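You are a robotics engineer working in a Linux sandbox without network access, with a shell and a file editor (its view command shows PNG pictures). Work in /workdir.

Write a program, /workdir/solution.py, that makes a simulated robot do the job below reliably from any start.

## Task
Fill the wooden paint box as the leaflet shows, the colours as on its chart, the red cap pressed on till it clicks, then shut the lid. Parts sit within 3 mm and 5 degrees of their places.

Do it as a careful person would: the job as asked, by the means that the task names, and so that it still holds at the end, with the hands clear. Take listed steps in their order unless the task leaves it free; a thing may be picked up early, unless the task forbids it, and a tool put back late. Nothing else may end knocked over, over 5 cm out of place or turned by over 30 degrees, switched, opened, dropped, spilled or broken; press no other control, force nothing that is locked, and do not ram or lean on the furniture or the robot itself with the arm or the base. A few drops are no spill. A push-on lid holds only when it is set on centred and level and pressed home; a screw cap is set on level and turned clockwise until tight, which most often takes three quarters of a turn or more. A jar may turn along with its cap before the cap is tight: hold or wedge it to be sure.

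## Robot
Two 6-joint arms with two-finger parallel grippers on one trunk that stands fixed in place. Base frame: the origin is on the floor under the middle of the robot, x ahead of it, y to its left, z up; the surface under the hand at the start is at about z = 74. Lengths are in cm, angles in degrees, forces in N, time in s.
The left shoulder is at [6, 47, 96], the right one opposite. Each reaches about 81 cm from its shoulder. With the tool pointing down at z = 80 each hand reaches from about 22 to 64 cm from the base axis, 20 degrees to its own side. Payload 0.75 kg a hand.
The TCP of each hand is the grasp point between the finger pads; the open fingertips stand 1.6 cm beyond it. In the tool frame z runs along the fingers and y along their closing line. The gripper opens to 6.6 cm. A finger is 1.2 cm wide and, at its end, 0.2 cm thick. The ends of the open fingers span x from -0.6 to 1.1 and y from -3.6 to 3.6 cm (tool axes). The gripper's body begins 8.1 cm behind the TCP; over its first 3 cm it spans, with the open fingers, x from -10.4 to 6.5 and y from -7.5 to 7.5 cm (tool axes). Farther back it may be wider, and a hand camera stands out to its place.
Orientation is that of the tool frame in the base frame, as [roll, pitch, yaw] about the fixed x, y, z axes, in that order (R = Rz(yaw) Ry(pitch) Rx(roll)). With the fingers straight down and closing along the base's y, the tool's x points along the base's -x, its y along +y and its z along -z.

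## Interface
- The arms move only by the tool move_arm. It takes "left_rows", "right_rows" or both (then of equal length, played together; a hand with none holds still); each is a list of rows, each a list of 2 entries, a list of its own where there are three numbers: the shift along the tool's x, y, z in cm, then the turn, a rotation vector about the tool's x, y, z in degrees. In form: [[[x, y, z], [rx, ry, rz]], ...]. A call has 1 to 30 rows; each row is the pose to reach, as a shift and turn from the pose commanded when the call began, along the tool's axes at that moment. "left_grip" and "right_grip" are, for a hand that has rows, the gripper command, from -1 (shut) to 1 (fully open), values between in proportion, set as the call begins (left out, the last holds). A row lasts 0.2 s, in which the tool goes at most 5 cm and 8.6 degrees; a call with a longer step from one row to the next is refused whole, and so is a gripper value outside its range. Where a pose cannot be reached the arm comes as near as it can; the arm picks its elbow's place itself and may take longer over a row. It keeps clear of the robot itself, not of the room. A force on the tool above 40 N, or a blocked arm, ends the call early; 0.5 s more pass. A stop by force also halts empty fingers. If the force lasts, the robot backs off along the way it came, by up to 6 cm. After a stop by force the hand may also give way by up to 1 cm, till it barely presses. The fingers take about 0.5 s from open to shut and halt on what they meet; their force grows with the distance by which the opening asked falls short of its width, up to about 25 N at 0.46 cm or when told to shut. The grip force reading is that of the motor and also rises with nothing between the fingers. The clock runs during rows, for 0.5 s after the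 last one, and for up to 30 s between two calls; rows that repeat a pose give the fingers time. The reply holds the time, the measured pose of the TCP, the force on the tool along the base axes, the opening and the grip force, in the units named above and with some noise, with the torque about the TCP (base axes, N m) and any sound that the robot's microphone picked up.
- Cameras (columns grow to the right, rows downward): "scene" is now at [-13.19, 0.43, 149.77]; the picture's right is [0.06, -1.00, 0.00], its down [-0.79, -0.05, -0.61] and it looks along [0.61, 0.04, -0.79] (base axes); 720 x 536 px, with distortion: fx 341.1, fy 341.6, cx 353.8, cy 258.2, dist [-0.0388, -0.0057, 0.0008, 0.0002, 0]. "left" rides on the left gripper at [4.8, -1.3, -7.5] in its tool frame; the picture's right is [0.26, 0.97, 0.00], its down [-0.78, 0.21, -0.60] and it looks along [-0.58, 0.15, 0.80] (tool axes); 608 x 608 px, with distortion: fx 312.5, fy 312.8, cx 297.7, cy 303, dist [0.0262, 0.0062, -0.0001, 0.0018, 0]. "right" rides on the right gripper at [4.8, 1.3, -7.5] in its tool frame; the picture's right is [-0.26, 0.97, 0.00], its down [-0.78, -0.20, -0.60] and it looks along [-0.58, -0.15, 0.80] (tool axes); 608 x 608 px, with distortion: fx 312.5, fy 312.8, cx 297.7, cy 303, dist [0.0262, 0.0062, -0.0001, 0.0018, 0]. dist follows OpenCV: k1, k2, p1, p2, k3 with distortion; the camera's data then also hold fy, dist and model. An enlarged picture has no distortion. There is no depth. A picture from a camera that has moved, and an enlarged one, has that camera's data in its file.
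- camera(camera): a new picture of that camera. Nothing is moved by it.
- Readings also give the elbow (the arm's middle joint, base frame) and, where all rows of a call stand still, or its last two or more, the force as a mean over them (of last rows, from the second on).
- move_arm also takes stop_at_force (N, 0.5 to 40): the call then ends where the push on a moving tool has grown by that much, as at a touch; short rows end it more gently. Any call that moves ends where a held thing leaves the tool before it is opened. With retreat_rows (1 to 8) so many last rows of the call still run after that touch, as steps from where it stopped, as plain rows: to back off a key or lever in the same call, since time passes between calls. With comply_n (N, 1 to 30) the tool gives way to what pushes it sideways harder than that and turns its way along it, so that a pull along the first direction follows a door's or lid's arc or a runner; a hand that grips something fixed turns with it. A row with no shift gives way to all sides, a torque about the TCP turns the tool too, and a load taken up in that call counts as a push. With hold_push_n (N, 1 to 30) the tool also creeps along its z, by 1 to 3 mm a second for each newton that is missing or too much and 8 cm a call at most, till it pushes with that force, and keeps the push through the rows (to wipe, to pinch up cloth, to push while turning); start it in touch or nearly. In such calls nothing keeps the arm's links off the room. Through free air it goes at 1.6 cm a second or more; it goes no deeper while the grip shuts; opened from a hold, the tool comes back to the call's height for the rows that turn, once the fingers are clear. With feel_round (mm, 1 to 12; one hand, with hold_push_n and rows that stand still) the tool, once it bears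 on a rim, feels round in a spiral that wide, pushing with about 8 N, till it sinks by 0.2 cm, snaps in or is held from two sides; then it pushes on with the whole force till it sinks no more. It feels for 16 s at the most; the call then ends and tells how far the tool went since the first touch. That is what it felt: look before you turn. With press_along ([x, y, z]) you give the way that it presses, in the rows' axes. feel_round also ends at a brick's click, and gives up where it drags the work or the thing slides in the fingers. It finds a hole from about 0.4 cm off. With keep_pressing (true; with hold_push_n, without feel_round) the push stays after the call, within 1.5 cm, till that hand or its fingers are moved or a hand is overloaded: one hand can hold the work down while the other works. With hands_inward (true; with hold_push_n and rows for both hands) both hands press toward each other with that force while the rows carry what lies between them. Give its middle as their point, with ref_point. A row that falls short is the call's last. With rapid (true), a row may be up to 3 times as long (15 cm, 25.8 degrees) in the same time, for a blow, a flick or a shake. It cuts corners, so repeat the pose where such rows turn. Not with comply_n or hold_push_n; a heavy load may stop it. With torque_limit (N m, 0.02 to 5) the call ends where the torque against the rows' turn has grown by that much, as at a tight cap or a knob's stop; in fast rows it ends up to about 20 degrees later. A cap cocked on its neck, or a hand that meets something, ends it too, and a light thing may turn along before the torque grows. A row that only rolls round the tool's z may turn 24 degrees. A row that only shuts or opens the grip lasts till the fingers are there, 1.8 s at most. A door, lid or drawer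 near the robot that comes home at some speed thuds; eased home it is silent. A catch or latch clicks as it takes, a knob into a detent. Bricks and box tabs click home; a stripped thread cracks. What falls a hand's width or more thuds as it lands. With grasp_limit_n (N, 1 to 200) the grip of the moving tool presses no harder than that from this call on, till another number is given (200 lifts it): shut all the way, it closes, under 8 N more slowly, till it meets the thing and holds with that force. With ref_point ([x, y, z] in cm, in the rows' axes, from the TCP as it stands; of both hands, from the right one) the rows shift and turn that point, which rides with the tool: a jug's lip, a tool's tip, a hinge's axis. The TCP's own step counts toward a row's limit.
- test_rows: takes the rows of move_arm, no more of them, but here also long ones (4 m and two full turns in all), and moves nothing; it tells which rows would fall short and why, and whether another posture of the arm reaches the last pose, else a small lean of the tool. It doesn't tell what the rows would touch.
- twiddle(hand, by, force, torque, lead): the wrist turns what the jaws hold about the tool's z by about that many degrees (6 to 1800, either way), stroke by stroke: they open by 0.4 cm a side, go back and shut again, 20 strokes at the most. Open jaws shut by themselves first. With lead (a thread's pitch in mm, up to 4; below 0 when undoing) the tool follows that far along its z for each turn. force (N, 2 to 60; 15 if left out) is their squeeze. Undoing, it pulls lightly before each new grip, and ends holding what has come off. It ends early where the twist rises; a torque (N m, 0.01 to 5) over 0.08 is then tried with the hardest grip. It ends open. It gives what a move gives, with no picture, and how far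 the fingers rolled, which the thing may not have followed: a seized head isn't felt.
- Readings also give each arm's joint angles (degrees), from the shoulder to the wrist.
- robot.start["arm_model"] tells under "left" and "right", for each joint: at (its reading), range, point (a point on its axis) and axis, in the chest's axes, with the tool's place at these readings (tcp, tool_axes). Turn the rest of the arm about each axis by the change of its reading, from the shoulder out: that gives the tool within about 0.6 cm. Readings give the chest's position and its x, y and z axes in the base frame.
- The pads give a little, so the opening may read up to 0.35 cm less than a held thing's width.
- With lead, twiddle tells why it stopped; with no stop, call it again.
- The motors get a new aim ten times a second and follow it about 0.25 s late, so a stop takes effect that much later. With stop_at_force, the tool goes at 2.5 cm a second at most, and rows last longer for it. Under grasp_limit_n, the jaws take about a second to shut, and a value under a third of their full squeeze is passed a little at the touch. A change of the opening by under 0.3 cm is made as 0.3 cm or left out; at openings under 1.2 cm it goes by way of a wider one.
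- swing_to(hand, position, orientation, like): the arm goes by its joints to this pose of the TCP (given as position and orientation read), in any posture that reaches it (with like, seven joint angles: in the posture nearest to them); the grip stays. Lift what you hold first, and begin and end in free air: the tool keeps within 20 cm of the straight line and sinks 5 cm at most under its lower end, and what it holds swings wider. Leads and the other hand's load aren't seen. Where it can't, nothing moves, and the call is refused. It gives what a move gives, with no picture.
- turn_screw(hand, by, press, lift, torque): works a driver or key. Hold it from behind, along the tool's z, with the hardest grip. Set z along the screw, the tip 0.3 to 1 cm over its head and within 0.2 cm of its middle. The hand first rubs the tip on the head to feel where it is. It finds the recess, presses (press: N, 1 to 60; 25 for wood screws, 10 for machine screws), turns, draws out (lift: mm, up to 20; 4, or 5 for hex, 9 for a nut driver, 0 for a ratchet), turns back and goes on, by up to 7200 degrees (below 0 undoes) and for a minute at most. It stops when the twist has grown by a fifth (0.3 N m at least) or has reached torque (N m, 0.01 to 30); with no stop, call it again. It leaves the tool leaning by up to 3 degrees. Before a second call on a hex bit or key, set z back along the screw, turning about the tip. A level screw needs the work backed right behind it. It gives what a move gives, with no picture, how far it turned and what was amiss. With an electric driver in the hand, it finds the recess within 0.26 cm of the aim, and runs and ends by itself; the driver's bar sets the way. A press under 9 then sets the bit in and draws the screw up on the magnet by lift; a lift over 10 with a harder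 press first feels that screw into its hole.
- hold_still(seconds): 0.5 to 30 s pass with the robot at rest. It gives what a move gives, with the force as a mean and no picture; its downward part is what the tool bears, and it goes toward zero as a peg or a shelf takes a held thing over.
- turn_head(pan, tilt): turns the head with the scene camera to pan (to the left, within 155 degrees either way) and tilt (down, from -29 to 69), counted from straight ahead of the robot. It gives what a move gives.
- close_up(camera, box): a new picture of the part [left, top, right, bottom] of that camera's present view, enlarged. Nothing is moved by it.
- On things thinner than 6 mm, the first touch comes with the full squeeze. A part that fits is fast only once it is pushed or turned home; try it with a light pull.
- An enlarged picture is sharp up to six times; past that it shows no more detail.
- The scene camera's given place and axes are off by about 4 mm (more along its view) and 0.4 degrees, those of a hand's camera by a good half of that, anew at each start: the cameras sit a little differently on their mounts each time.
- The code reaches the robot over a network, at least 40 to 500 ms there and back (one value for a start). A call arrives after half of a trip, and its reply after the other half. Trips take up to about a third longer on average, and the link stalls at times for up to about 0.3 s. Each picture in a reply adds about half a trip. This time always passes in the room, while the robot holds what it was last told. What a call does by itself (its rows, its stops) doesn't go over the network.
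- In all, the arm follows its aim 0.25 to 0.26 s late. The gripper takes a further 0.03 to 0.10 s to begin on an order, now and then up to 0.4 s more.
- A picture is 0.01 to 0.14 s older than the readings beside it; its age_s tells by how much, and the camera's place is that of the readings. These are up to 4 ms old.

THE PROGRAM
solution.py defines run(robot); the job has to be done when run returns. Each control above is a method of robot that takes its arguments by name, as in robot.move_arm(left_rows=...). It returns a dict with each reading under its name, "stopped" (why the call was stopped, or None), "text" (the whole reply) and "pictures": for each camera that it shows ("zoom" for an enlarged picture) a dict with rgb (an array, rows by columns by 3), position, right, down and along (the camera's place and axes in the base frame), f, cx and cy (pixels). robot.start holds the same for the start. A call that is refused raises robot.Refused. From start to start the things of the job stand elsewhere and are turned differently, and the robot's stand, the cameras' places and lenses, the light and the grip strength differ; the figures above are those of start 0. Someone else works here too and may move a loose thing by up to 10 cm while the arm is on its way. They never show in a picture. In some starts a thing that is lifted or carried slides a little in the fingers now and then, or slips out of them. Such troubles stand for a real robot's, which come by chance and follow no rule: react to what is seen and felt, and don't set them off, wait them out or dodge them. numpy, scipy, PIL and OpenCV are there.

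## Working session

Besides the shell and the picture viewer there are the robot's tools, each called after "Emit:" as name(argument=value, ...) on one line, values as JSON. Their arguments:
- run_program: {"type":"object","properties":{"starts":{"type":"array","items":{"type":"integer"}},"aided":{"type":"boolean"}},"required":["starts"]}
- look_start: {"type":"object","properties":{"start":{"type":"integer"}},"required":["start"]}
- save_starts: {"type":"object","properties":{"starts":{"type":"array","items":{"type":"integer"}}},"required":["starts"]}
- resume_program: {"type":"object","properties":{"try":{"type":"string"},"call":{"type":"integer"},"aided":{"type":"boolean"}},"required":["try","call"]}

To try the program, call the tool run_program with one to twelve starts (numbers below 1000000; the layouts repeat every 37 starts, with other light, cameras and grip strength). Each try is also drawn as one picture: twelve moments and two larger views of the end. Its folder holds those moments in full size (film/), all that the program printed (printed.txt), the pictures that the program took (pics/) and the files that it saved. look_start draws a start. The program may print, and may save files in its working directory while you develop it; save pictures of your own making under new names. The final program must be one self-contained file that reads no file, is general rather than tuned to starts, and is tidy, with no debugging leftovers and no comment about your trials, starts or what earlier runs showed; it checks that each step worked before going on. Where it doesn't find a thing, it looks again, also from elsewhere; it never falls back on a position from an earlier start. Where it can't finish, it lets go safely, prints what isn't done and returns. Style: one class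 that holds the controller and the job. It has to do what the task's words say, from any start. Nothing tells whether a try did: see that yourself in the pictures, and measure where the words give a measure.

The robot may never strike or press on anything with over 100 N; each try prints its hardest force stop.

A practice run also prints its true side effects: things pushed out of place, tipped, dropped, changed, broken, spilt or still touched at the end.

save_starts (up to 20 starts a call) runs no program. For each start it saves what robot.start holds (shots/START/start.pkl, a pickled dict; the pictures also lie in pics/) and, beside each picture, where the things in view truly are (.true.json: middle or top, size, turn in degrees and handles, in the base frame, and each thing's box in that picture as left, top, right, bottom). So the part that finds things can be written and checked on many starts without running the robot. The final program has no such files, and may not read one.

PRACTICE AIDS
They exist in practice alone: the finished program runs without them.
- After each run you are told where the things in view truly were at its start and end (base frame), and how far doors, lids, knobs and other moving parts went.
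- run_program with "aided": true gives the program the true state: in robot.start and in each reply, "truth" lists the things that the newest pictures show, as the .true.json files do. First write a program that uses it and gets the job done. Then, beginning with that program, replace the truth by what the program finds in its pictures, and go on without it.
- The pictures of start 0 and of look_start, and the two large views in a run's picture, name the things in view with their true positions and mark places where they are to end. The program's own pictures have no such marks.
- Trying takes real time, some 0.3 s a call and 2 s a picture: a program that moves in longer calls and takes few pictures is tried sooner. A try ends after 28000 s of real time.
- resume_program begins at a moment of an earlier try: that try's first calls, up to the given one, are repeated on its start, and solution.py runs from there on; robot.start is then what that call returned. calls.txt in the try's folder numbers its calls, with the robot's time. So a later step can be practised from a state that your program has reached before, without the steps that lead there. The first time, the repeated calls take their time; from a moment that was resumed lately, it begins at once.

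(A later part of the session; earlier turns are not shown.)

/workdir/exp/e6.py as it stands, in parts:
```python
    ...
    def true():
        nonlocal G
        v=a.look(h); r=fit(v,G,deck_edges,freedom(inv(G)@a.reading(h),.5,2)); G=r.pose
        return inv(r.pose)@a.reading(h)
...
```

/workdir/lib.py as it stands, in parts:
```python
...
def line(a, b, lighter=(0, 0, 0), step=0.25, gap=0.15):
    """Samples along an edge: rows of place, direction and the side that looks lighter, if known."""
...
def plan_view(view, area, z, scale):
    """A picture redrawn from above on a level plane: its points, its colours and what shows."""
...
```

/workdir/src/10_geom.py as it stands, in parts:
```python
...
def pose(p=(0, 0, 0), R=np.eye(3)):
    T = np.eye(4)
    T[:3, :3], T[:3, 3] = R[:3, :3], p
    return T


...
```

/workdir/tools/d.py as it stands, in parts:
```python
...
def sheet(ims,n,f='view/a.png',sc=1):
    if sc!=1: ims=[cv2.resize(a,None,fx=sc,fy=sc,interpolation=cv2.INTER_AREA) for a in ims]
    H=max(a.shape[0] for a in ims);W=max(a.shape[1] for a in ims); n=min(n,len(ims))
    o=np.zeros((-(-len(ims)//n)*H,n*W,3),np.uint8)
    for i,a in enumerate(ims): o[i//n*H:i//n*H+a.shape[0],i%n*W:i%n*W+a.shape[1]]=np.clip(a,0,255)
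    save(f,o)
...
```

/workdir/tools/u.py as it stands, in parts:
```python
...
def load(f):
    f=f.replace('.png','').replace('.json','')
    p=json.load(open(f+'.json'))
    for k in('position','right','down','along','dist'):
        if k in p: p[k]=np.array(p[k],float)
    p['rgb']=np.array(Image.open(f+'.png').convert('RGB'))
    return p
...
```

```bash
cd /workdir; cat src/60_job.py
```

```text
class PaintBoxJob:
    """The controller of both arms, and the job. A step that can't go on raises RuntimeError."""

    def __init__(self, robot):
        self.robot = robot
        self.state = dict(robot.start)
        self.random = np.random.default_rng(0)
        self.lenses = {camera: view_of(picture) for camera, picture in robot.start['pictures'].items()}
        self.arms = {hand: Record(errors=np.zeros(len(ERROR_SPREAD)), mount=np.eye(4), aim=None, trim=np.zeros(6),
                                  camera=inv(self.reading(hand)) @ self.lenses[hand].pose,
                                  synced=False, load=None, grasp=None) for hand in HANDS}
        self.box = None
        self.lid = LID_OPEN
        self.room = None
        self.poses = {}
        self.placed = []

    # Readings and pictures.

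    def call(self, control, **arguments):
        try:
            self.state.update(getattr(self.robot, control)(**arguments))
        except self.robot.Refused as refusal:
            raise RuntimeError(f'{control} was refused: {refusal}') from None
        return self.state

    def reading(self, hand):
        axes = Rotation.from_euler('xyz', self.state[f'{hand}_orientation'], degrees=True)
        return pose(self.state[f'{hand}_position'], axes.as_matrix())

    def angles(self, hand, T=None):
        """The joint readings now, or those at which the tool truly has the pose T."""
        return backward(hand, self.reading(hand)) if T is None else true_angles(hand, self.arms[hand].errors, T)

    def tool(self, hand):
        """Where the tool truly is."""
        return true_pose(hand, self.arms[hand].errors, self.angles(hand))

    def opening(self, hand):
        return self.state[f'{hand}_width']

    def lens(self, hand, tool):
        """A hand's camera as it stands with the tool at this pose."""
        arm = self.arms[hand]
        return Record(**{**vars(self.lenses[hand]), 'pose': tool @ arm.mount @ arm.camera})

    def look(self, camera, points=None):
        """A new picture with the camera's true pose, enlarged on the points if some are given."""
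        if points is None:
            view = view_of(self.call('camera', camera=camera)['pictures'][camera])
        else:
            lens = self.lens(camera, self.tool(camera)) if camera in HANDS else self.lenses[camera]
            size = np.array(lens.image.shape[1::-1])
            uv = np.clip(pixels(lens, points), 0, size)
            half = size / 2 * np.clip((np.ptp(uv, axis=0) / size).max(), 1 / 6, 0.99)
            middle = np.clip((uv.min(0) + uv.max(0)) / 2, half, size - half)
            box = [int(edge) for edge in np.r_[middle - half, middle + half]]
            view = view_of(self.call('close_up', camera=camera, box=box)['pictures']['zoom'])
        if camera in HANDS:
            arm = self.arms[camera]
            view.angles = backward(camera, view.pose @ inv(arm.camera))
            view.tool = true_pose(camera, arm.errors, view.angles)
            view.pose = view.tool @ arm.mount @ arm.camera
            view.hidden = finger_mask(view, view.tool, self.opening(camera))
        return view

    # Moving.

    def sync(self, hand):
        """Makes the commanded pose a known one; the hand is in free air."""
        arm, q = self.arms[hand], self.angles(hand)
        arm.aim = forward(hand, q - droop(q)[0])
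        self.call('swing_to', hand=hand, position=arm.aim[:3, 3].tolist(),
                  orientation=Rotation.from_matrix(arm.aim[:3, :3]).as_euler('xyz', degrees=True).tolist())
        arm.synced = True

    def send(self, hand, aims, opening=None, **options):
        """Plays commanded poses; tells why the arm stopped early, if it did."""
        arm = self.arms[hand]
        rows = [T for A, B in zip([arm.aim] + aims, aims) for T in between(A, B, 4.8, 8.2)]
        if opening is not None:
            options[f'{hand}_grip'] = float(np.clip(2 * opening / FULL_OPENING - 1, -1, 1))
        for first in range(0, len(rows), 30):
            steps = [inv(arm.aim) @ T for T in rows[first:first + 30]]
            options[f'{hand}_rows'] = [[T[:3, 3].tolist(), rotvec(T).tolist()] for T in steps]
            stopped = self.call('move_arm', **options)['stopped']
            if stopped:
                arm.aim, arm.synced = self.reading(hand), False
                return stopped
            arm.aim = arm.aim @ steps[-1]
        return None

    def play(self, hand, poses, **options):
        """Takes the true tool through the poses, allowing for the joints' droop and friction."""
        arm, q = self.arms[hand], self.angles(hand)
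        sense, aims = np.zeros(6), []
        for T in poses:
            goal = self.angles(hand, T)
            sense = np.where(np.abs(goal - q) > 0.04, np.clip((goal - q) / 0.15, -1, 1), sense)
            sag, band = droop(goal)
            aims.append(forward(hand, goal - sag + sense * band + arm.trim))
            q = goal
        return self.send(hand, aims, **options)

    def move(self, hand, T, step=2.5, **options):
        """Goes straight to a pose."""
        return self.play(hand, between(self.tool(hand), T, step, 2.2 * step), **options)

    def settle(self, hand, T, within=0.12, tries=4):
        """Brings the fingertips to a pose in free air by the readings; tells how far off they are."""
        arm = self.arms[hand]
        for attempt in range(tries + 1):
            error = inv(T) @ self.tool(hand)
            off = max(norm(carry(error, TIP) - TIP), 0.12 * norm(rotvec(error)))
            if off < within or attempt == tries or self.move(hand, T):
                return off
            arm.trim += np.clip(0.5 * (self.angles(hand, T) - self.angles(hand)), -0.3, 0.3)

    def grip(self, hand, opening, **options):
        """Opens or shuts the fingers where the hand is."""
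        self.send(hand, [self.arms[hand].aim] * 3, opening, **options)
        return self.opening(hand)

    def obstacles(self, but=None):
        blocks = [plinth()]
        if self.box is not None:
            blocks += box_blocks(self.box, self.lid)
        return blocks + [(T, PARTS[name].size) for name, T in self.poses.items() if name != but]

    def outline(self, hand):
        """Points on the gripper and on what it holds, in the tool frame."""
        arm = self.arms[hand]
        points = list(gripper_points(self.opening(hand)))
        if arm.load:
            points.append(carry(inv(arm.grasp), hull_points(PARTS[arm.load].size)))
        return np.vstack(points)

    def free_run(self, hand, path, points, blocks, margin, start=None, spare=1.0):
        """How many of these poses the arm can pass smoothly, with the points clear of the blocks."""
        last = start
        for done, T in enumerate(path):
            q = self.angles(hand, T)
            if (slack(q) < spare or last is not None and np.abs(q - last).max() > 40
                    or gap(np.vstack([carry(T, points), forearm_points(hand, q)]), blocks) < margin):
                return done
            last = q
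        return len(path)

    def route(self, hand, goal, floor):
        """A free way up, across with nothing lower than the floor, and down to the goal."""
        start, points, blocks = self.tool(hand), self.outline(hand), self.obstacles(self.arms[hand].load)
        margin = 0.7 if self.arms[hand].errors.any() else 2.5
        near_start, near_goal = (min(margin, gap(carry(T, points), blocks) - 0.15) for T in (start, goal))
        spare = min(0.0, slack(self.angles(hand)) - 0.5)
        middle = (start[:2, 3] + goal[:2, 3]) / 2
        vias = [None] + list(middle + self.random.uniform((-22, -18), (8, 18), (40, 2)))

        def length(option):
            rise, via, spin = option
            spots = np.array([start[:2, 3]] + [via] * (via is not None) + [goal[:2, 3]])
            return norm(np.diff(spots, axis=0)).sum() + 5 * rise + 0.01 * abs(spin)

        options = [(rise, via, spin) for rise in (0, 1, 3, 8, 14, 20) for via in vias for spin in (0, 360, -360)]
        for rise, via, spin in sorted(options, key=length):
            a, b = (drawn_in(hand, raised(T, max(0, floor + rise - carry(T, points)[:, 2].min()))) for T in (start, goal))
            path = [start]
            for leg, room in ((between(start, a), near_start),
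                              ([drawn_in(hand, T) for T in sweep(a, b, via, spin)], min(near_start, near_goal)),
                              (between(b, goal), near_goal)):
                if self.free_run(hand, leg, points, blocks, room, self.angles(hand, path[-1]), spare) < len(leg):
                    break
                path += leg
            else:
                return path[1:]
        raise RuntimeError(f'the {hand} arm has no free way')

    def travel(self, hand, goal, floor=TABLE + 5, **options):
        """Goes to a pose by a free way."""
        arm = self.arms[hand]
        if not arm.synced:
            self.sync(hand)
        arm.trim[:] = 0
        stopped = self.play(hand, self.route(hand, goal, floor), **options)
        if stopped:
            raise RuntimeError(f'the {hand} arm was stopped on its way: {stopped}')

    def park(self, hand):
        """Takes an arm out of the scene camera's view and out of the other arm's way."""
        goal = pose((27, -SENSE[hand] * 58, 101), leaning(180, -10))
        if norm(self.tool(hand)[:3, 3] - goal[:3, 3]) > 4:
            self.travel(hand, goal, TABLE + 8)

    # Finding the box, and by it the arms' errors.

    def deck_model(self, step=0.25):
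        return lambda eye: deck_edges(eye, self.placed, step)

    def find_box(self):
        """Finds the box in the scene camera's view, with both arms out of the way."""
        for hand in HANDS:
            self.park(hand)
        for area in ((25, 70, -24, 20), (20, 75, -50, 0), (20, 75, 0, 50)):
            view = self.look('scene', np.array([(x, y, DECK) for x in area[:2] for y in np.add(area[2:], (-8, 8))]))
            guesses = search(view, self.deck_model(0.7), area, DECK, np.arange(0, 360, 3), 4)
            fits = [fit(view, guess.pose, self.deck_model(), freedom(np.eye(4), (0.3, 0.3, 0), (0, 0, 2)))
                    for guess in guesses]
            best = max(fits, key=lambda found: found.count)
            if best.met > 0.45:
                self.box = best.pose
                return view
        raise RuntimeError('the box is not to be seen')

    def viewpoints(self, hand, count):
        """Tool poses above the lid's height from which the deck shows, as unlike each other as may be."""
        options, body = [], np.vstack(gripper_points(FULL_OPENING))
        deck = deck_edges(20 * Z, step=1.5)[:, :3]
        for _ in range(4000):
            x, y, z, azimuth, lean, roll = self.random.uniform((-20, -20, 21, 0, -15, -20), (10, 20, 26, 360, 40, 20))
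            T = pose(self.box[:3, 3] + (x, y, z), leaning(azimuth, lean) @ turn(X, roll))
            q = self.angles(hand, T)
            if slack(q) < 4 or abs(q[3]) > 70 or carry(T, body)[:, 2].min() < DECK + 18:
                continue
            lens = self.lens(hand, T)
            uv = pixels(lens, carry(self.box, deck))
            free = inside(lens, uv, 30) & ((uv[:, 1] < 210) | (np.abs(uv[:, 0] - 304) < 90))
            free &= ~behind(carry(self.box, deck), lens.pose[:3, 3], *box_blocks(self.box)[1], 0.5)
            options.append((free.mean(), q * (2, 1, 1, 1.5, 1.5, 0.7), T))
        options = sorted(options, key=lambda option: -option[0])[:max(4 * count, len(options) // 5)]
        chosen = options[:1]
        while len(chosen) < min(count, len(options)):
            chosen.append(max(options, key=lambda option: min(norm(option[1] - q) for _, q, _ in chosen)))
        return [T for _, _, T in sorted(chosen, key=lambda option: option[1][5])]

    def calibrate(self, hand):
        """Learns how the camera sits by the fingers, and the arm's errors by views of the box."""
        arm = self.arms[hand]
        for _ in range(3):
            box, sightings, mounts = self.box, [], []
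            for T in self.viewpoints(hand, 7):
                self.travel(hand, T, DECK + 18, opening=FULL_OPENING)
                view = self.look(hand)
                found = fit(view, box, self.deck_model(), freedom(inv(box) @ view.tool, 0.6, 3.5))
                if found.met > 0.6:
                    sightings.append((view.angles, inv(view.pose) @ found.pose))
                del view.hidden
                view.pose = arm.camera
                fingers = fit(view, np.eye(4), finger_edges, freedom(arm.camera, (0.17, 0.17, 0.25), 0.25))
                if fingers.met > 0.7:
                    mounts.append(np.r_[fingers.pose[:3, 3], rotvec(fingers.pose)])
            self.find_box()
            if len(sightings) < 5 or not mounts or shift_between(box, self.box) > 0.5:
                continue
            middle = np.median(mounts, 0)
            mount = inv(pose(middle[:3], turn(middle[3:])))

            def misses(errors):
                poses = [inv(box) @ true_pose(hand, errors, q) @ mount @ arm.camera @ seen for q, seen in sightings]
                return np.array([np.r_[T[:3, 3] / 0.08, rotvec(T) / 0.2] for T in poses])

            errors = least_squares(lambda e: np.r_[misses(e).ravel(), e / ERROR_SPREAD], arm.errors,
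                                   loss='soft_l1', f_scale=2).x
            if (np.abs(misses(errors)).max(1) < 3).sum() >= 5:
                arm.errors, arm.mount = errors, mount
                return
        raise RuntimeError(f'the {hand} arm could not be calibrated')

    def sight_box(self, hand, view=None):
        """Corrects the box's pose from a hand's camera; tells whether the box was where it should be."""
        view = view or self.look(hand)
        near = inv(self.box) @ view.tool @ pose(TIP)
        found = fit(view, self.box, self.deck_model(0.15), freedom(pose(near[:3, 3] * (1, 1, 0)), (0.4, 0.4, 0.15), (0.3, 0.3, 1.5)))
        if found.met < 0.5 or found.count < 60:
            return False
        self.box = found.pose
        return True

    # Bringing the box within both arms' reach.

    def survey_room(self):
        """Finds the table's free stretch round the box: its front edge, its right and left limits."""
        view, scale = self.look('scene'), 3
        x, y = self.box[:2, 3]
        points, image, _ = plan_view(view, (15, x + 14, y - 32, y + 32), TABLE, scale)
        flat_points, eye = points.reshape(-1, 3), view.pose[:3, 3]
        hidden = np.any([behind(flat_points, eye, *block, 1.2) for block in box_blocks(self.box)], 0)
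        hidden = hidden.reshape(points.shape[:2])
        hue = np.log(cv2.medianBlur(image, 5) + 8)
        hue -= hue.mean(2, keepdims=True)
        beside = cv2.dilate(hidden.astype(np.uint8), np.ones((5 * scale,) * 2)).astype(bool) & ~hidden
        colours = hue[beside][::5]
        mat = colours[(norm(colours[:, None] - colours[::5]) < 0.08).sum(1).argmax()]
        share = hue @ mat / (mat @ mat)
        free = (share > 0.5) & (norm(hue - share[..., None] * mat) < 0.6 * norm(mat))
        xs, ys = points[:, 0, 0], points[0, :, 1]
        rows = (free | hidden)[:, np.abs(ys - y) < 10].mean(1) > 0.6
        front = xs[np.convolve(rows, np.ones(2 * scale), 'valid').argmax()]
        within = (xs > front + 3) & (xs < front + 30)
        taken = (~free & ~hidden)[within].mean(0) > 0.12
        right, left = ys[taken & (ys < y - 6)].max(initial=y - 25), ys[taken & (ys > y + 6)].min(initial=y + 25)
        self.room = Record(front=front, right=right, left=left)

    def in_room(self, x, y, yaw):
        """The box's pose nearest to this one that stands well on the table and clear of everything."""
        base, lid = (carry(T, hull_points(size)) for T, size in box_blocks(flat(0, 0, DECK, yaw)))
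        points = np.vstack([base, lid])
        sides = points[points[:, 2] < DECK + 0.5, 1]
        low, high = self.room.right + 1 - sides.min(), self.room.left - 1 - sides.max()
        weight = (base.mean(0) + lid.mean(0)) / 2
        x = max(x, self.room.front + 8 - min(weight[0], 0), PLINTH_FRONT + 4 - points[points[:, 2] < PLINTH_TOP + 2, 0].min())
        return flat(x, np.clip(y, low, high) if low < high else (low + high) / 2, DECK, yaw)

    def box_path(self, goal):
        """The poses through which the box slides to the goal: first toward the robot, then round."""
        here = flat(*self.box[:2, 3], DECK, yaw_of(self.box))
        yaw, spin = yaw_of(here), wrap(yaw_of(goal) - yaw_of(here))
        turning = [self.in_room(*goal[:2, 3], yaw + share * spin) for share in np.linspace(0, 1, int(abs(spin) / 5) + 2)]
        path = [here]
        for T in turning:
            path += between(path[-1], T, 1.5)
        return path[1:]

    def best_stroke(self, path):
        """The hand and the hold that take the box farthest along the path."""
        best, lid = None, box_blocks(np.eye(4))[1:]
        for (x, y), azimuths, span in pinches():
            points = np.vstack(gripper_points(span + 1.6))
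            for azimuth, lean, hand in product(azimuths, (-15, 0, 10, 20, 30, 38), HANDS):
                hold = tips_at((x, y, 0.45 * np.sin(np.radians(abs(lean))) - 0.6), leaning(azimuth, lean))
                if gap(carry(hold, points), lid) < 1.0 or slack(self.angles(hand, raised(self.box @ hold, 4))) < 1:
                    continue
                done, last = -1, None
                for box in [self.box] + path:
                    if not self.free_run(hand, [box @ hold], points, [plinth(), box_blocks(box)[1]], 1.0, last):
                        break
                    done, last = done + 1, self.angles(hand, box @ hold)
                merit = done - 0.2 * np.hypot(x, y - 3) - 0.04 * abs(lean - 10)
                if done > 0 and (best is None or merit > best.merit):
                    best = Record(merit=merit, hand=hand, hold=hold, span=span, path=path[:done])
        if best is None:
            raise RuntimeError('the box is out of reach')
        return best

    def slide_box(self, stroke):
        """Takes hold of the box and slides it along a stroke."""
        hand, hold, arm = stroke.hand, stroke.hold, self.arms[stroke.hand]
        planned = self.box
        self.travel(hand, raised(self.box @ hold, 3.5), opening=min(stroke.span + 1.8, FULL_OPENING))
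        if not self.sight_box(hand) or shift_between(planned, self.box) > 1.5:
            return
        self.settle(hand, raised(self.box @ hold, 1.0), 0.2)
        self.move(hand, self.box @ hold, 0.5)
        self.settle(hand, self.box @ hold, 0.15, 2)
        if abs(self.grip(hand, 0, grasp_limit_n=200) - stroke.span) < 0.5:
            hold = raised(inv(self.box) @ self.tool(hand), 0.25)
            for first in range(0, len(stroke.path) + 6, 3):
                poses = [box @ hold for box in stroke.path[first:first + 3] or stroke.path[-1:]]
                if self.play(hand, poses) or abs(self.opening(hand) - stroke.span) > 0.6:
                    break
                arm.trim = np.clip(arm.trim + 0.5 * (self.angles(hand, poses[-1]) - self.angles(hand)), -3, 3)
        arm.trim[:] = 0
        self.box = self.tool(hand) @ inv(hold)
        self.move(hand, self.tool(hand))
        self.grip(hand, stroke.span + 1.2)
        self.move(hand, drawn_in(hand, raised(self.tool(hand), 3)), 1)

    def fetch_box(self, goal):
        """Slides the box to where both arms can work in it."""
        for _ in range(10):
            off = inv(goal) @ self.box
            if norm(off[:2, 3]) < 1.5 and abs(yaw_of(off)) < 6:
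                return
            self.slide_box(self.best_stroke(self.box_path(goal)))
            self.find_box()

    # Shutting the lid.

    def lid_path(self, x, side_lean, first_roll, last_roll):
        """Lid angles, openings and tool poses (box frame) that straddle the lid's edge and let it down."""
        steps = []
        for angle in np.r_[np.arange(LID_OPEN, 9, -4), 8, 6, 4, 3, 2, 1]:
            roll = np.clip(90 - angle, first_roll, last_roll)
            R = turn(X, roll) @ leaning(0, side_lean[1]) if side_lean[0] > 0 else turn(X, roll) @ leaning(180, side_lean[1])
            edge = carry(lid_frame(angle), (x, -BOX_WIDTH, 0))
            down, across = turn(X, roll) @ -Z, turn(X, roll) @ Y
            depth = min(1.8, edge[2] / -down[2] - 0.2)
            opening = 3.6 if angle > 60 else 6.0
            steps.append(Record(angle=angle, opening=opening, pose=tips_at(edge + depth * down + (opening / 2 - 0.3 * (angle > 75)) * across, R)))
        return steps
```

```bash
cd /workdir; cat tools/build.sh tools/d.py tools/u.py tools/tile.py exp/common.py exp/e9.py; ls runs; ls runs/017_start8 runs/017_start8/pics; cat runs/017_start8/calls.txt | tail -30; ls shots/0 shots/0/pics
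```

```text
#!/bin/bash
# build.sh [experiment file]: joins the parts into solution.py
cd /workdir; cat src/*.py > lib.py; cp lib.py solution.py
if [ -n "$1" ]; then cat "$@" >> solution.py; fi
python3 -c "import ast;ast.parse(open('solution.py').read())"
import sys; sys.path[:0]=['/workdir','/workdir/tools']
from u import load, save, json, pickle, Image
from lib import *
import time, glob, os
def V(f): return view_of(load(f))
def draw(view,res,im=None,sc=1):
    if im is None: im=cv2.resize(view.image,None,fx=sc,fy=sc,interpolation=cv2.INTER_CUBIC).clip(0,255).astype(np.uint8)
    if hasattr(res,'edges'):
        uv=pixels(view,carry(res.pose,res.edges[:,:3]))
        for p,h in zip(uv,res.hit): cv2.circle(im,tuple(int(a) for a in np.rint(((p+.5)*sc-.5)*8)),8,(0,255,0) if h else (255,0,0),-1,cv2.LINE_AA,3)
    return im
def sheet(ims,n,f='view/a.png',sc=1):
    if sc!=1: ims=[cv2.resize(a,None,fx=sc,fy=sc,interpolation=cv2.INTER_AREA) for a in ims]
    H=max(a.shape[0] for a in ims);W=max(a.shape[1] for a in ims); n=min(n,len(ims))
    o=np.zeros((-(-len(ims)//n)*H,n*W,3),np.uint8)
    for i,a in enumerate(ims): o[i//n*H:i//n*H+a.shape[0],i%n*W:i%n*W+a.shape[1]]=np.clip(a,0,255)
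    save(f,o)
def show(T): return f"{T[:3,3]} rot {rotvec(T)}"
import json, numpy as np, cv2, pickle
from PIL import Image
from scipy.spatial.transform import Rotation as Rot
np.set_printoptions(precision=2,suppress=True,linewidth=200)
def load(f):
    f=f.replace('.png','').replace('.json','')
    p=json.load(open(f+'.json'))
    for k in('position','right','down','along','dist'):
        if k in p: p[k]=np.array(p[k],float)
    p['rgb']=np.array(Image.open(f+'.png').convert('RGB'))
    return p
def proj(p,X):
    X=np.atleast_2d(X)-p['position']
    x=X@p['right']/(X@p['along']); y=X@p['down']/(X@p['along'])
    if 'dist' in p:
        k1,k2,p1,p2,k3=p['dist']; r2=x*x+y*y; g=1+k1*r2+k2*r2*r2
        x,y=x*g+2*p1*x*y+p2*(r2+2*x*x), y*g+p1*(r2+2*y*y)+2*p2*x*y
    return np.c_[p['cx']+p['f']*x,p['cy']+p.get('fy',p['f'])*y]
def rv(v): return Rot.from_rotvec(v,degrees=True).as_matrix()
def Rz(a): return rv([0,0,a])
def rect(p,c,R,xr,yr,s):
    xs=np.arange(xr[0],xr[1],1/s); ys=np.arange(yr[1],yr[0],-1/s)
    X,Y=np.meshgrid(xs,ys); P=np.c_[X.ravel(),Y.ravel(),0*X.ravel()]@R.T+c
    uv=proj(p,P).astype(np.float32)
    return cv2.remap(p['rgb'],uv[:,0].reshape(X.shape),uv[:,1].reshape(X.shape),cv2.INTER_CUBIC)
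def save(f,a): Image.fromarray(np.clip(a,0,255).astype(np.uint8)).save(f)
import sys, numpy as np, cv2, os
from PIL import Image
out=sys.argv[1]; ncol=int(sys.argv[2]); sc=float(sys.argv[3]); fs=sys.argv[4:]
ims=[]
for f in fs:
    a=np.array(Image.open(f).convert('RGB'))
    if sc!=1: a=cv2.resize(a,None,fx=sc,fy=sc,interpolation=cv2.INTER_AREA if sc<1 else cv2.INTER_CUBIC)
    cv2.putText(a,os.path.basename(f)[:-4],(3,14),0,0.45,(255,255,0),1)
    ims.append(a)
H=max(a.shape[0] for a in ims);W=max(a.shape[1] for a in ims)
n=-(-len(ims)//ncol)
o=np.zeros((n*H,ncol*W,3),np.uint8)
for i,a in enumerate(ims): o[i//ncol*H:i//ncol*H+a.shape[0],i%ncol*W:i%ncol*W+a.shape[1]]=a
Image.fromarray(o).save(out)

import pickle, time, base64
np.set_printoptions(precision=2,suppress=True,linewidth=200)
def show(T): return f"{T[:3,3]} {rotvec(T)}"
class J(PaintBoxJob):
    def truth(s,name):
        t=[t for t in s.state.get('truth',[]) if name in t['name']]
        return t[0] if t else None
    def t(s): return s.state['clock']
    def dump(s,f):
        pickle.dump({k:v for k,v in vars(s).items() if k not in('robot','state','lenses')},open(f,'wb'))
def run(robot):
    j=J(robot); j.find_box(); print('box',show(j.box),j.t())
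    j.survey_room()
    for h in HANDS: j.calibrate(h)
    goal=j.in_room(39,0,-120); print('goal',show(goal))
    for _ in range(4):
        off = inv(goal) @ j.box
        if norm(off[:2, 3]) < 1.5 and abs(yaw_of(off)) < 6: break
        p=j.box_path(goal); s=j.best_stroke(p); j.slide_box(s); e=j.box; j.find_box()
        print(s.hand,carry(s.hold,TIP),len(s.path),len(p),'want',show(s.path[-1]),'est',e[:2,3],'got',show(j.box),j.t())
    j.dump('state.pkl'); print('calls',j.t())
    for y in (j.room.left+8,j.room.left+22,j.room.right-8,j.room.right-22):
        for x in (j.room.front+8,j.room.front+28):
            j.look('scene',np.array([[x+a,y+b,75] for a in(-13,13) for b in(-10,10)]))
    views=[]
    for dx,dy,az,le in ((8,-8,180,10),(8,-20,180,10),(20,-8,200,25),(20,-18,200,25),(24,-10,180,30),(22,-10,-90,10),(26,-12,-120,20)):
        T=drawn_in('right',tips_at((j.room.front+dx,j.room.right+dy,84),leaning(az,le)))
        try: j.travel('right',T,opening=6.6)
        except RuntimeError as e: print(e); continue
        v=j.look('right'); v.image=v.image.astype(np.uint8); v.hidden=v.hidden.astype(np.uint8); views.append(v)
    pickle.dump(views,open('views.pkl','wb')); j.park('right')
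002_start1
004_start13
005_start13
006_start18
007_start18
008_start24
009_start19
010_start19
011_start18
012_start2
013_start2
014_start19
014_start2
014_start24
015_start24
015_start3
016_start33
016_start8
016_start9
017_start33
017_start8
017_start9
runs/017_start8:
calls.txt
film
film.png
pics
printed.txt
solution.py
state.pkl
views.pkl

runs/017_start8/pics:
000_left.json
000_left.png
000_right.json
000_right.png
000_scene.json
000_scene.png
006_zoom.json
006_zoom.png
007_scene.json
007_scene.png
010_left.json
010_left.png
012_left.json
012_left.png
015_left.json
015_left.png
017_left.json
017_left.png
020_left.json
020_left.png
022_left.json
022_left.png
025_left.json
025_left.png
028_zoom.json
028_zoom.png
031_right.json
031_right.png
034_right.json
034_right.png
036_right.json
036_right.png
039_right.json
039_right.png
041_right.json
041_right.png
045_right.json
045_right.png
047_right.json
047_right.png
050_zoom.json
050_zoom.png
054_right.json
054_right.png
083_zoom.json
083_zoom.png
084_zoom.json
084_zoom.png
085_zoom.json
085_zoom.png
086_zoom.json
086_zoom.png
087_zoom.json
087_zoom.png
088_zoom.json
088_zoom.png
089_zoom.json
089_zoom.png
090_zoom.json
090_zoom.png
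091_zoom.json
091_zoom.png
093_right.json
093_right.png
096_right.json
096_right.png
098_right.json
098_right.png
100_right.json
100_right.png
103_right.json
103_right.png
105_right.json
105_right.png
107_right.json
107_right.png
60 112.8 s move_arm
61 113.6 s move_arm
62 115.3 s move_arm
63 116.7 s move_arm
64 123.3 s move_arm
65 124.0 s move_arm
66 124.1 s close_up
67 125.7 s close_up
68 125.8 s close_up
69 125.9 s close_up
70 126.0 s close_up
71 126.0 s close_up
72 126.2 s close_up
73 126.2 s close_up
74 126.3 s close_up
75 129.8 s move_arm
76 129.8 s camera
77 131.8 s move_arm
78 131.9 s camera
79 134.1 s move_arm
80 134.1 s camera
81 135.9 s move_arm
82 136.0 s camera
83 137.8 s move_arm
84 137.9 s camera
85 142.4 s move_arm
86 142.4 s camera
87 144.8 s move_arm
88 144.9 s camera
89 148.7 s move_arm
shots/0:
pics
start.pkl

shots/0/pics:
000_left.json
000_left.png
000_left.true.json
000_right.json
000_right.png
000_right.true.json
000_scene.json
000_scene.png
000_scene.true.json
```

View /workdir/start0/pics/000_scene.png

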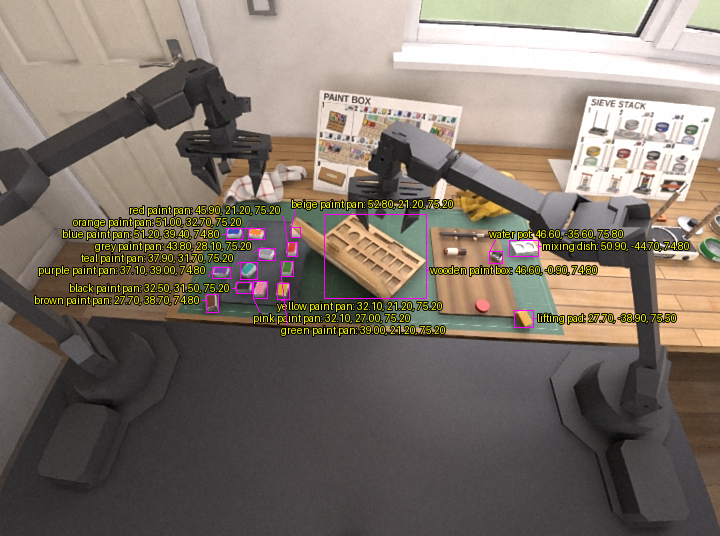

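```bash
cd /workdir; python3 tools/tile.py view/a.png 2 1 runs/017_start8/pics/08[4-7]_zoom.png; python3 tools/tile.py view/b.png 2 1 runs/017_start8/pics/08[89]_zoom.png runs/017_start8/pics/09[01]_zoom.png; cat shots/8/pics/000_scene.true.json | head -c 2500
```

```text
{"time_s": 0.0, "things": [{"name": "wooden paint box", "centre": [49.2, -0.9, 74.8], "size": [27.0, 15.0, 1.7], "yaw": 115.0, "tilt": 0, "foot_top_z": [74.0, 75.7], "box": [247, 200, 344, 279]}, {"name": "yellow paint pan", "centre": [32.2, 21.2, 75.2], "size": [2.4, 3.8, 1.7], "yaw": -92.0, "tilt": 0, "foot_top_z": [74.4, 76.1], "box": [218, 294, 230, 311]}, {"name": "orange paint pan", "centre": [45.6, 26.8, 75.2], "size": [2.4, 3.8, 1.7], "yaw": -29.0, "tilt": 0, "foot_top_z": [74.4, 76.1], "box": [195, 257, 212, 271]}, {"name": "red paint pan", "centre": [46.0, 21.2, 75.2], "size": [2.4, 3.8, 1.7], "yaw": -88.0, "tilt": 0, "foot_top_z": [74.4, 76.1], "box": [218, 252, 229, 267]}, {"name": "pink paint pan", "centre": [29.4, 38.9, 74.8], "size": [2.4, 3.8, 1.7], "yaw": 87.0, "tilt": 0, "foot_top_z": [74.0, 75.7], "box": [144, 319, 160, 337]}, {"name": "purple paint pan", "centre": [46.0, 32.8, 75.2], "size": [2.4, 3.8, 1.7], "yaw": -95.0, "tilt": 0, "foot_top_z": [74.4, 76.1], "box": [174, 259, 187, 275]}, {"name": "blue paint pan", "centre": [52.9, 32.8, 75.2], "size": [2.4, 3.8, 1.7], "yaw": -86.0, "tilt": 0, "foot_top_z": [74.4, 76.1], "box": [177, 240, 188, 255]}, {"name": "teal paint pan", "centre": [39.1, 27.0, 75.2], "size": [2.4, 3.8, 1.7], "yaw": -88.0, "tilt": 0, "foot_top_z": [74.4, 76.1], "box": [196, 275, 208, 293]}, {"name": "green paint pan", "centre": [39.1, 21.2, 75.2], "size": [2.4, 3.8, 1.7], "yaw": -90.0, "tilt": 0, "foot_top_z": [74.4, 76.1], "box": [218, 272, 229, 288]}, {"name":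 "beige paint pan", "centre": [52.9, 21.2, 75.2], "size": [2.4, 3.8, 1.7], "yaw": -86.0, "tilt": 0, "foot_top_z": [74.4, 76.1], "box": [218, 232, 229, 248]}, {"name": "brown paint pan", "centre": [54.2, 26.3, 75.2], "size": [2.4, 3.8, 1.7], "yaw": -160.0, "tilt": 0, "foot_top_z": [74.4, 76.1], "box": [197, 233, 214, 247]}, {"name": "grey paint pan", "centre": [41.5, 39.5, 74.8], "size": [2.4, 3.8, 1.7], "yaw": 145.0, "tilt": 0, "foot_top_z": [74.0, 75.7], "box": [145, 279, 164, 293]}, {"name": "black paint pan", "centre": [33.5, 29.6, 75.2], "size": [2.4, 3.8, 1.7], "yaw": -150.0, "tilt": 0, "foot_top_z": [74.4, 76.1], "box": [181, 295, 200, 314]}, {"name": "mixing dish", "centre": [40.0, -25.0, 75.6], "size": [6.6, 3.8, 1.7], "yaw": -90.0, "tilt": 0, "foot_top_z": [74.8, 76.5], "box": [377, 235, 404, 253]}, {"name": "lifting pad", "centre": [28.7, -28.3, 75.7], "size": [2.6, 3.8, 1.9], "yaw": -43.0, "tilt": 0, "foot_top_z": [74.8, 76.7], "box": [406, 267, 
```

View /workdir/view/a.png

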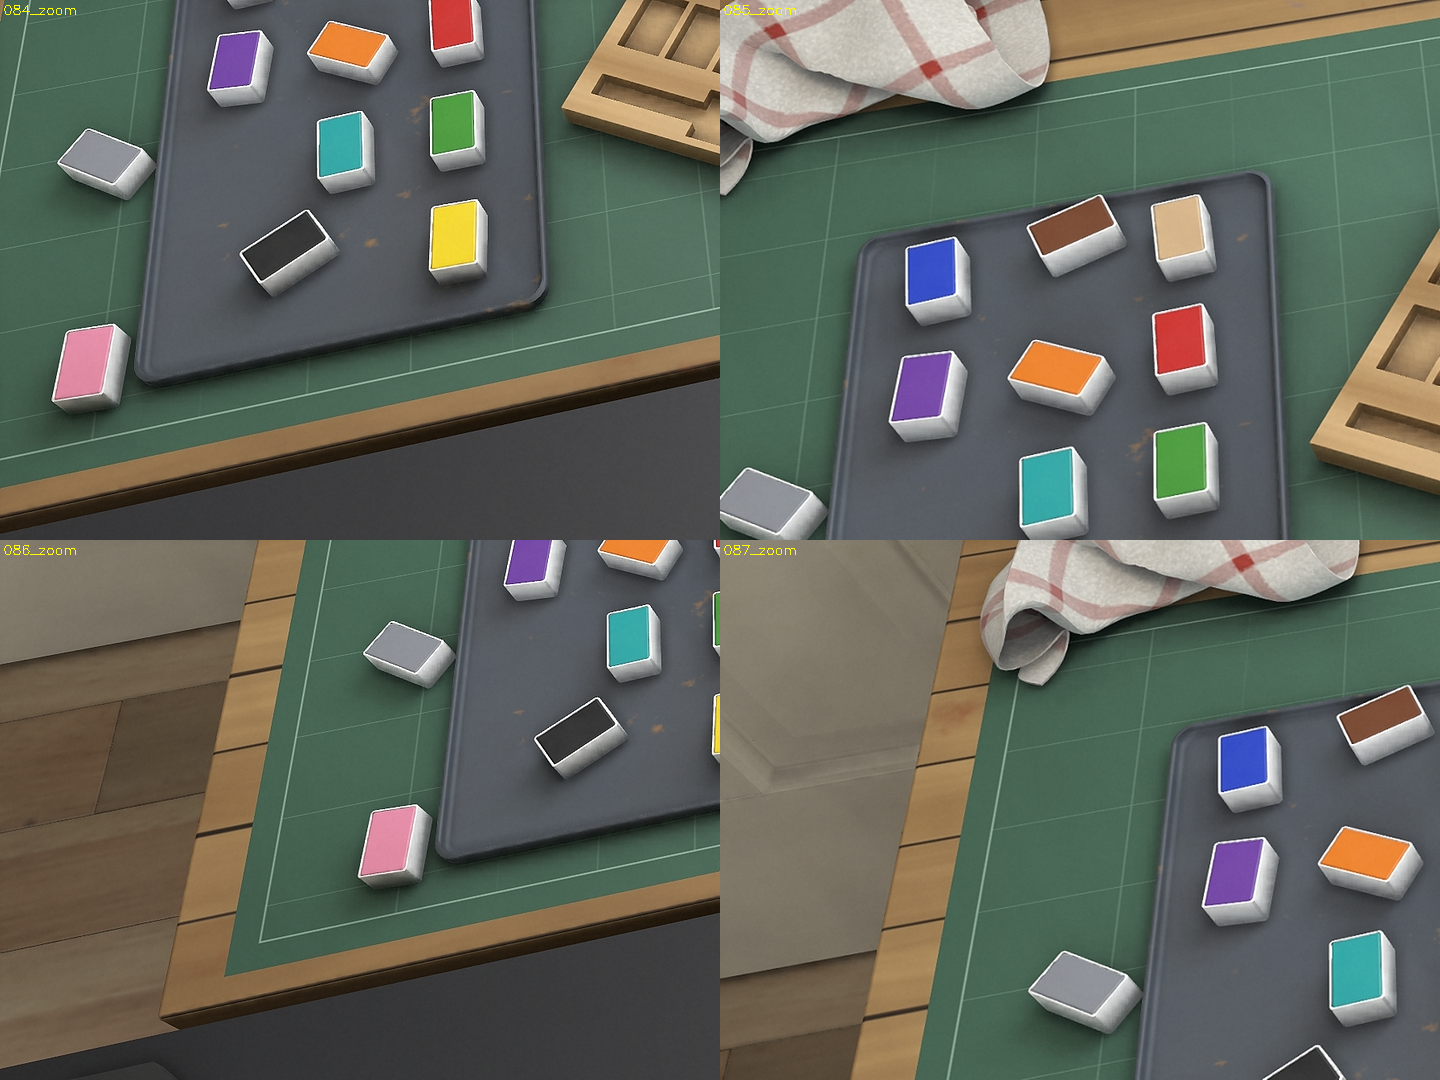

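View /workdir/view/b.png

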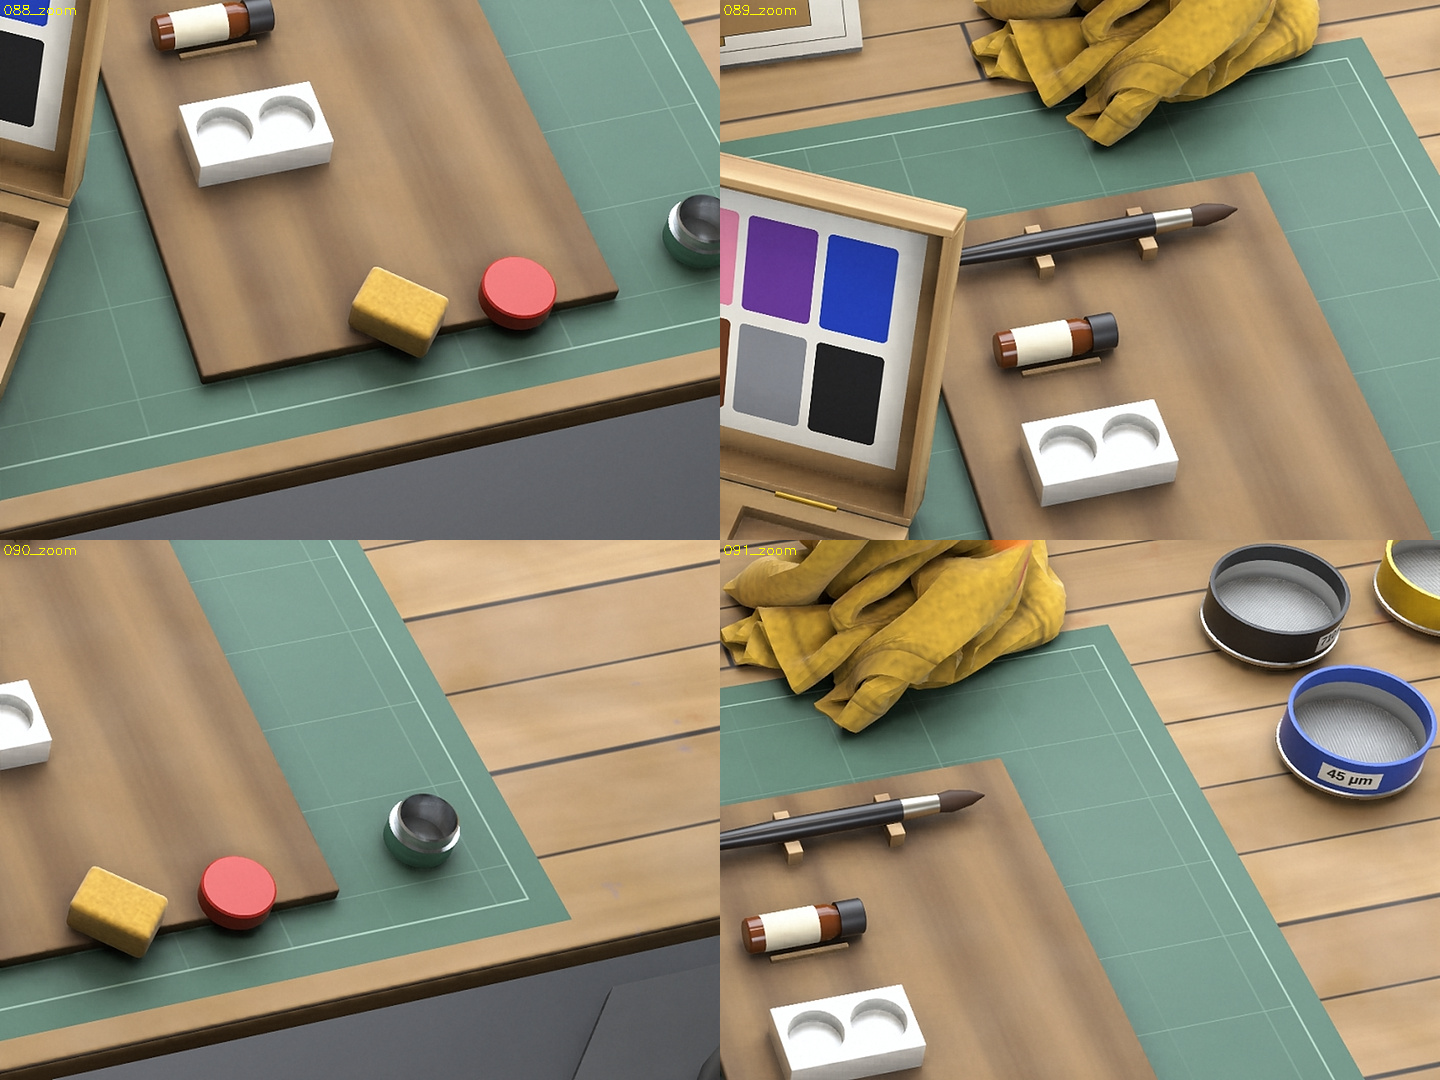

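```bash
cd /workdir; tools/build.sh; cat > /tmp/v.py <<'E'
import sys; sys.path.insert(0,'/workdir/tools')
from d import *
ims=[]
for s in (8,9):
    vs=pickle.load(open(f'runs/017_start{s}/views.pkl','rb'))
    print(s,len(vs))
    ims+=[v.image for v in vs]
sheet(ims[:6],3,'view/a.png',0.85)
sheet(ims[7:13],3,'view/b.png',0.85)
E
python3 /tmp/v.py
```

```text
8 7
9 7
```

View /workdir/view/a.png

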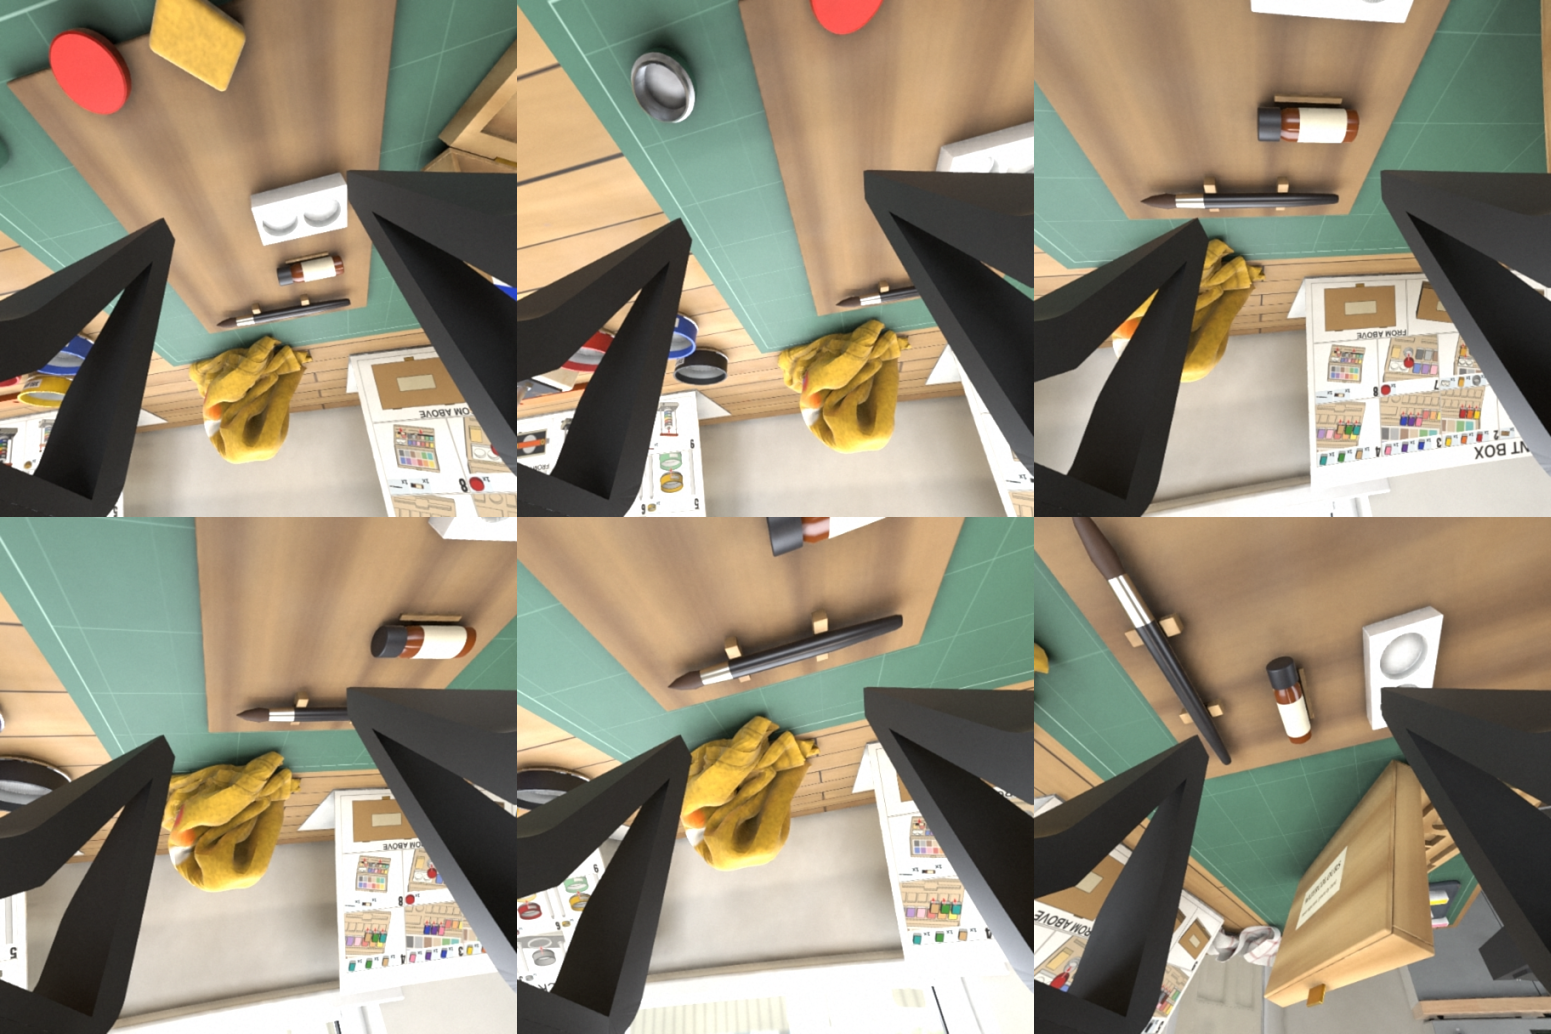

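```bash
cd /workdir; cat > /tmp/v.py <<'E'
import sys; sys.path.insert(0,'/workdir/tools')
from d import *
print(json.load(open('shots/8/pics/000_scene.true.json'))['things'][13:])
vs=pickle.load(open(f'runs/017_start8/views.pkl','rb'))
for v in vs: v.image=v.image.astype(np.float32); v.hidden=v.hidden.astype(np.float32)
def grid(v,area,z,sc):
    p,im,_=plan_view(v,area,z,sc); im=im.clip(0,255).astype(np.uint8).copy()
    for i,x in enumerate(np.arange(area[0],area[1])):
        cv2.line(im,(0,i*sc),(8,i*sc),(0,0,255),1); cv2.putText(im,str(int(x)),(9,i*sc+4),0,0.35,(0,0,255))
    for i,y in enumerate(np.arange(area[2],area[3])):
        for yy in range(0,im.shape[0],sc): cv2.circle(im,(i*sc,yy),1,(0,255,255),-1)
        cv2.putText(im,str(int(y)),(i*sc-10,10),0,0.35,(0,0,255))
    return im
ims=[grid(vs[i],(44,56,-36,-18),75.75,40) for i in (2,3,4,5)]
sheet(ims,2)
for i in (2,3,4,5): print(vs[i].pose[:3,3])
E
python3 /tmp/v.py
```

```text
[{'name': 'mixing dish', 'centre': [40.0, -25.0, 75.6], 'size': [6.6, 3.8, 1.7], 'yaw': -90.0, 'tilt': 0, 'foot_top_z': [74.8, 76.5], 'box': [377, 235, 404, 253]}, {'name': 'lifting pad', 'centre': [28.7, -28.3, 75.7], 'size': [2.6, 3.8, 1.9], 'yaw': -43.0, 'tilt': 0, 'foot_top_z': [74.8, 76.7], 'box': [406, 267, 423, 282]}, {'name': 'water pot', 'centre': [30.2, -43.9, 75.0], 'size': [3.2, 3.2, 2.0], 'yaw': -132.0, 'tilt': 0, 'foot_top_z': [74.0, 76.0], 'box': [459, 254, 472, 267]}]
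[ 38.21 -29.06  90.29]
[ 38.41 -38.89  90.17]
[ 41.6  -28.45  89.5 ]
[ 46.5  -35.01  91.86]
```

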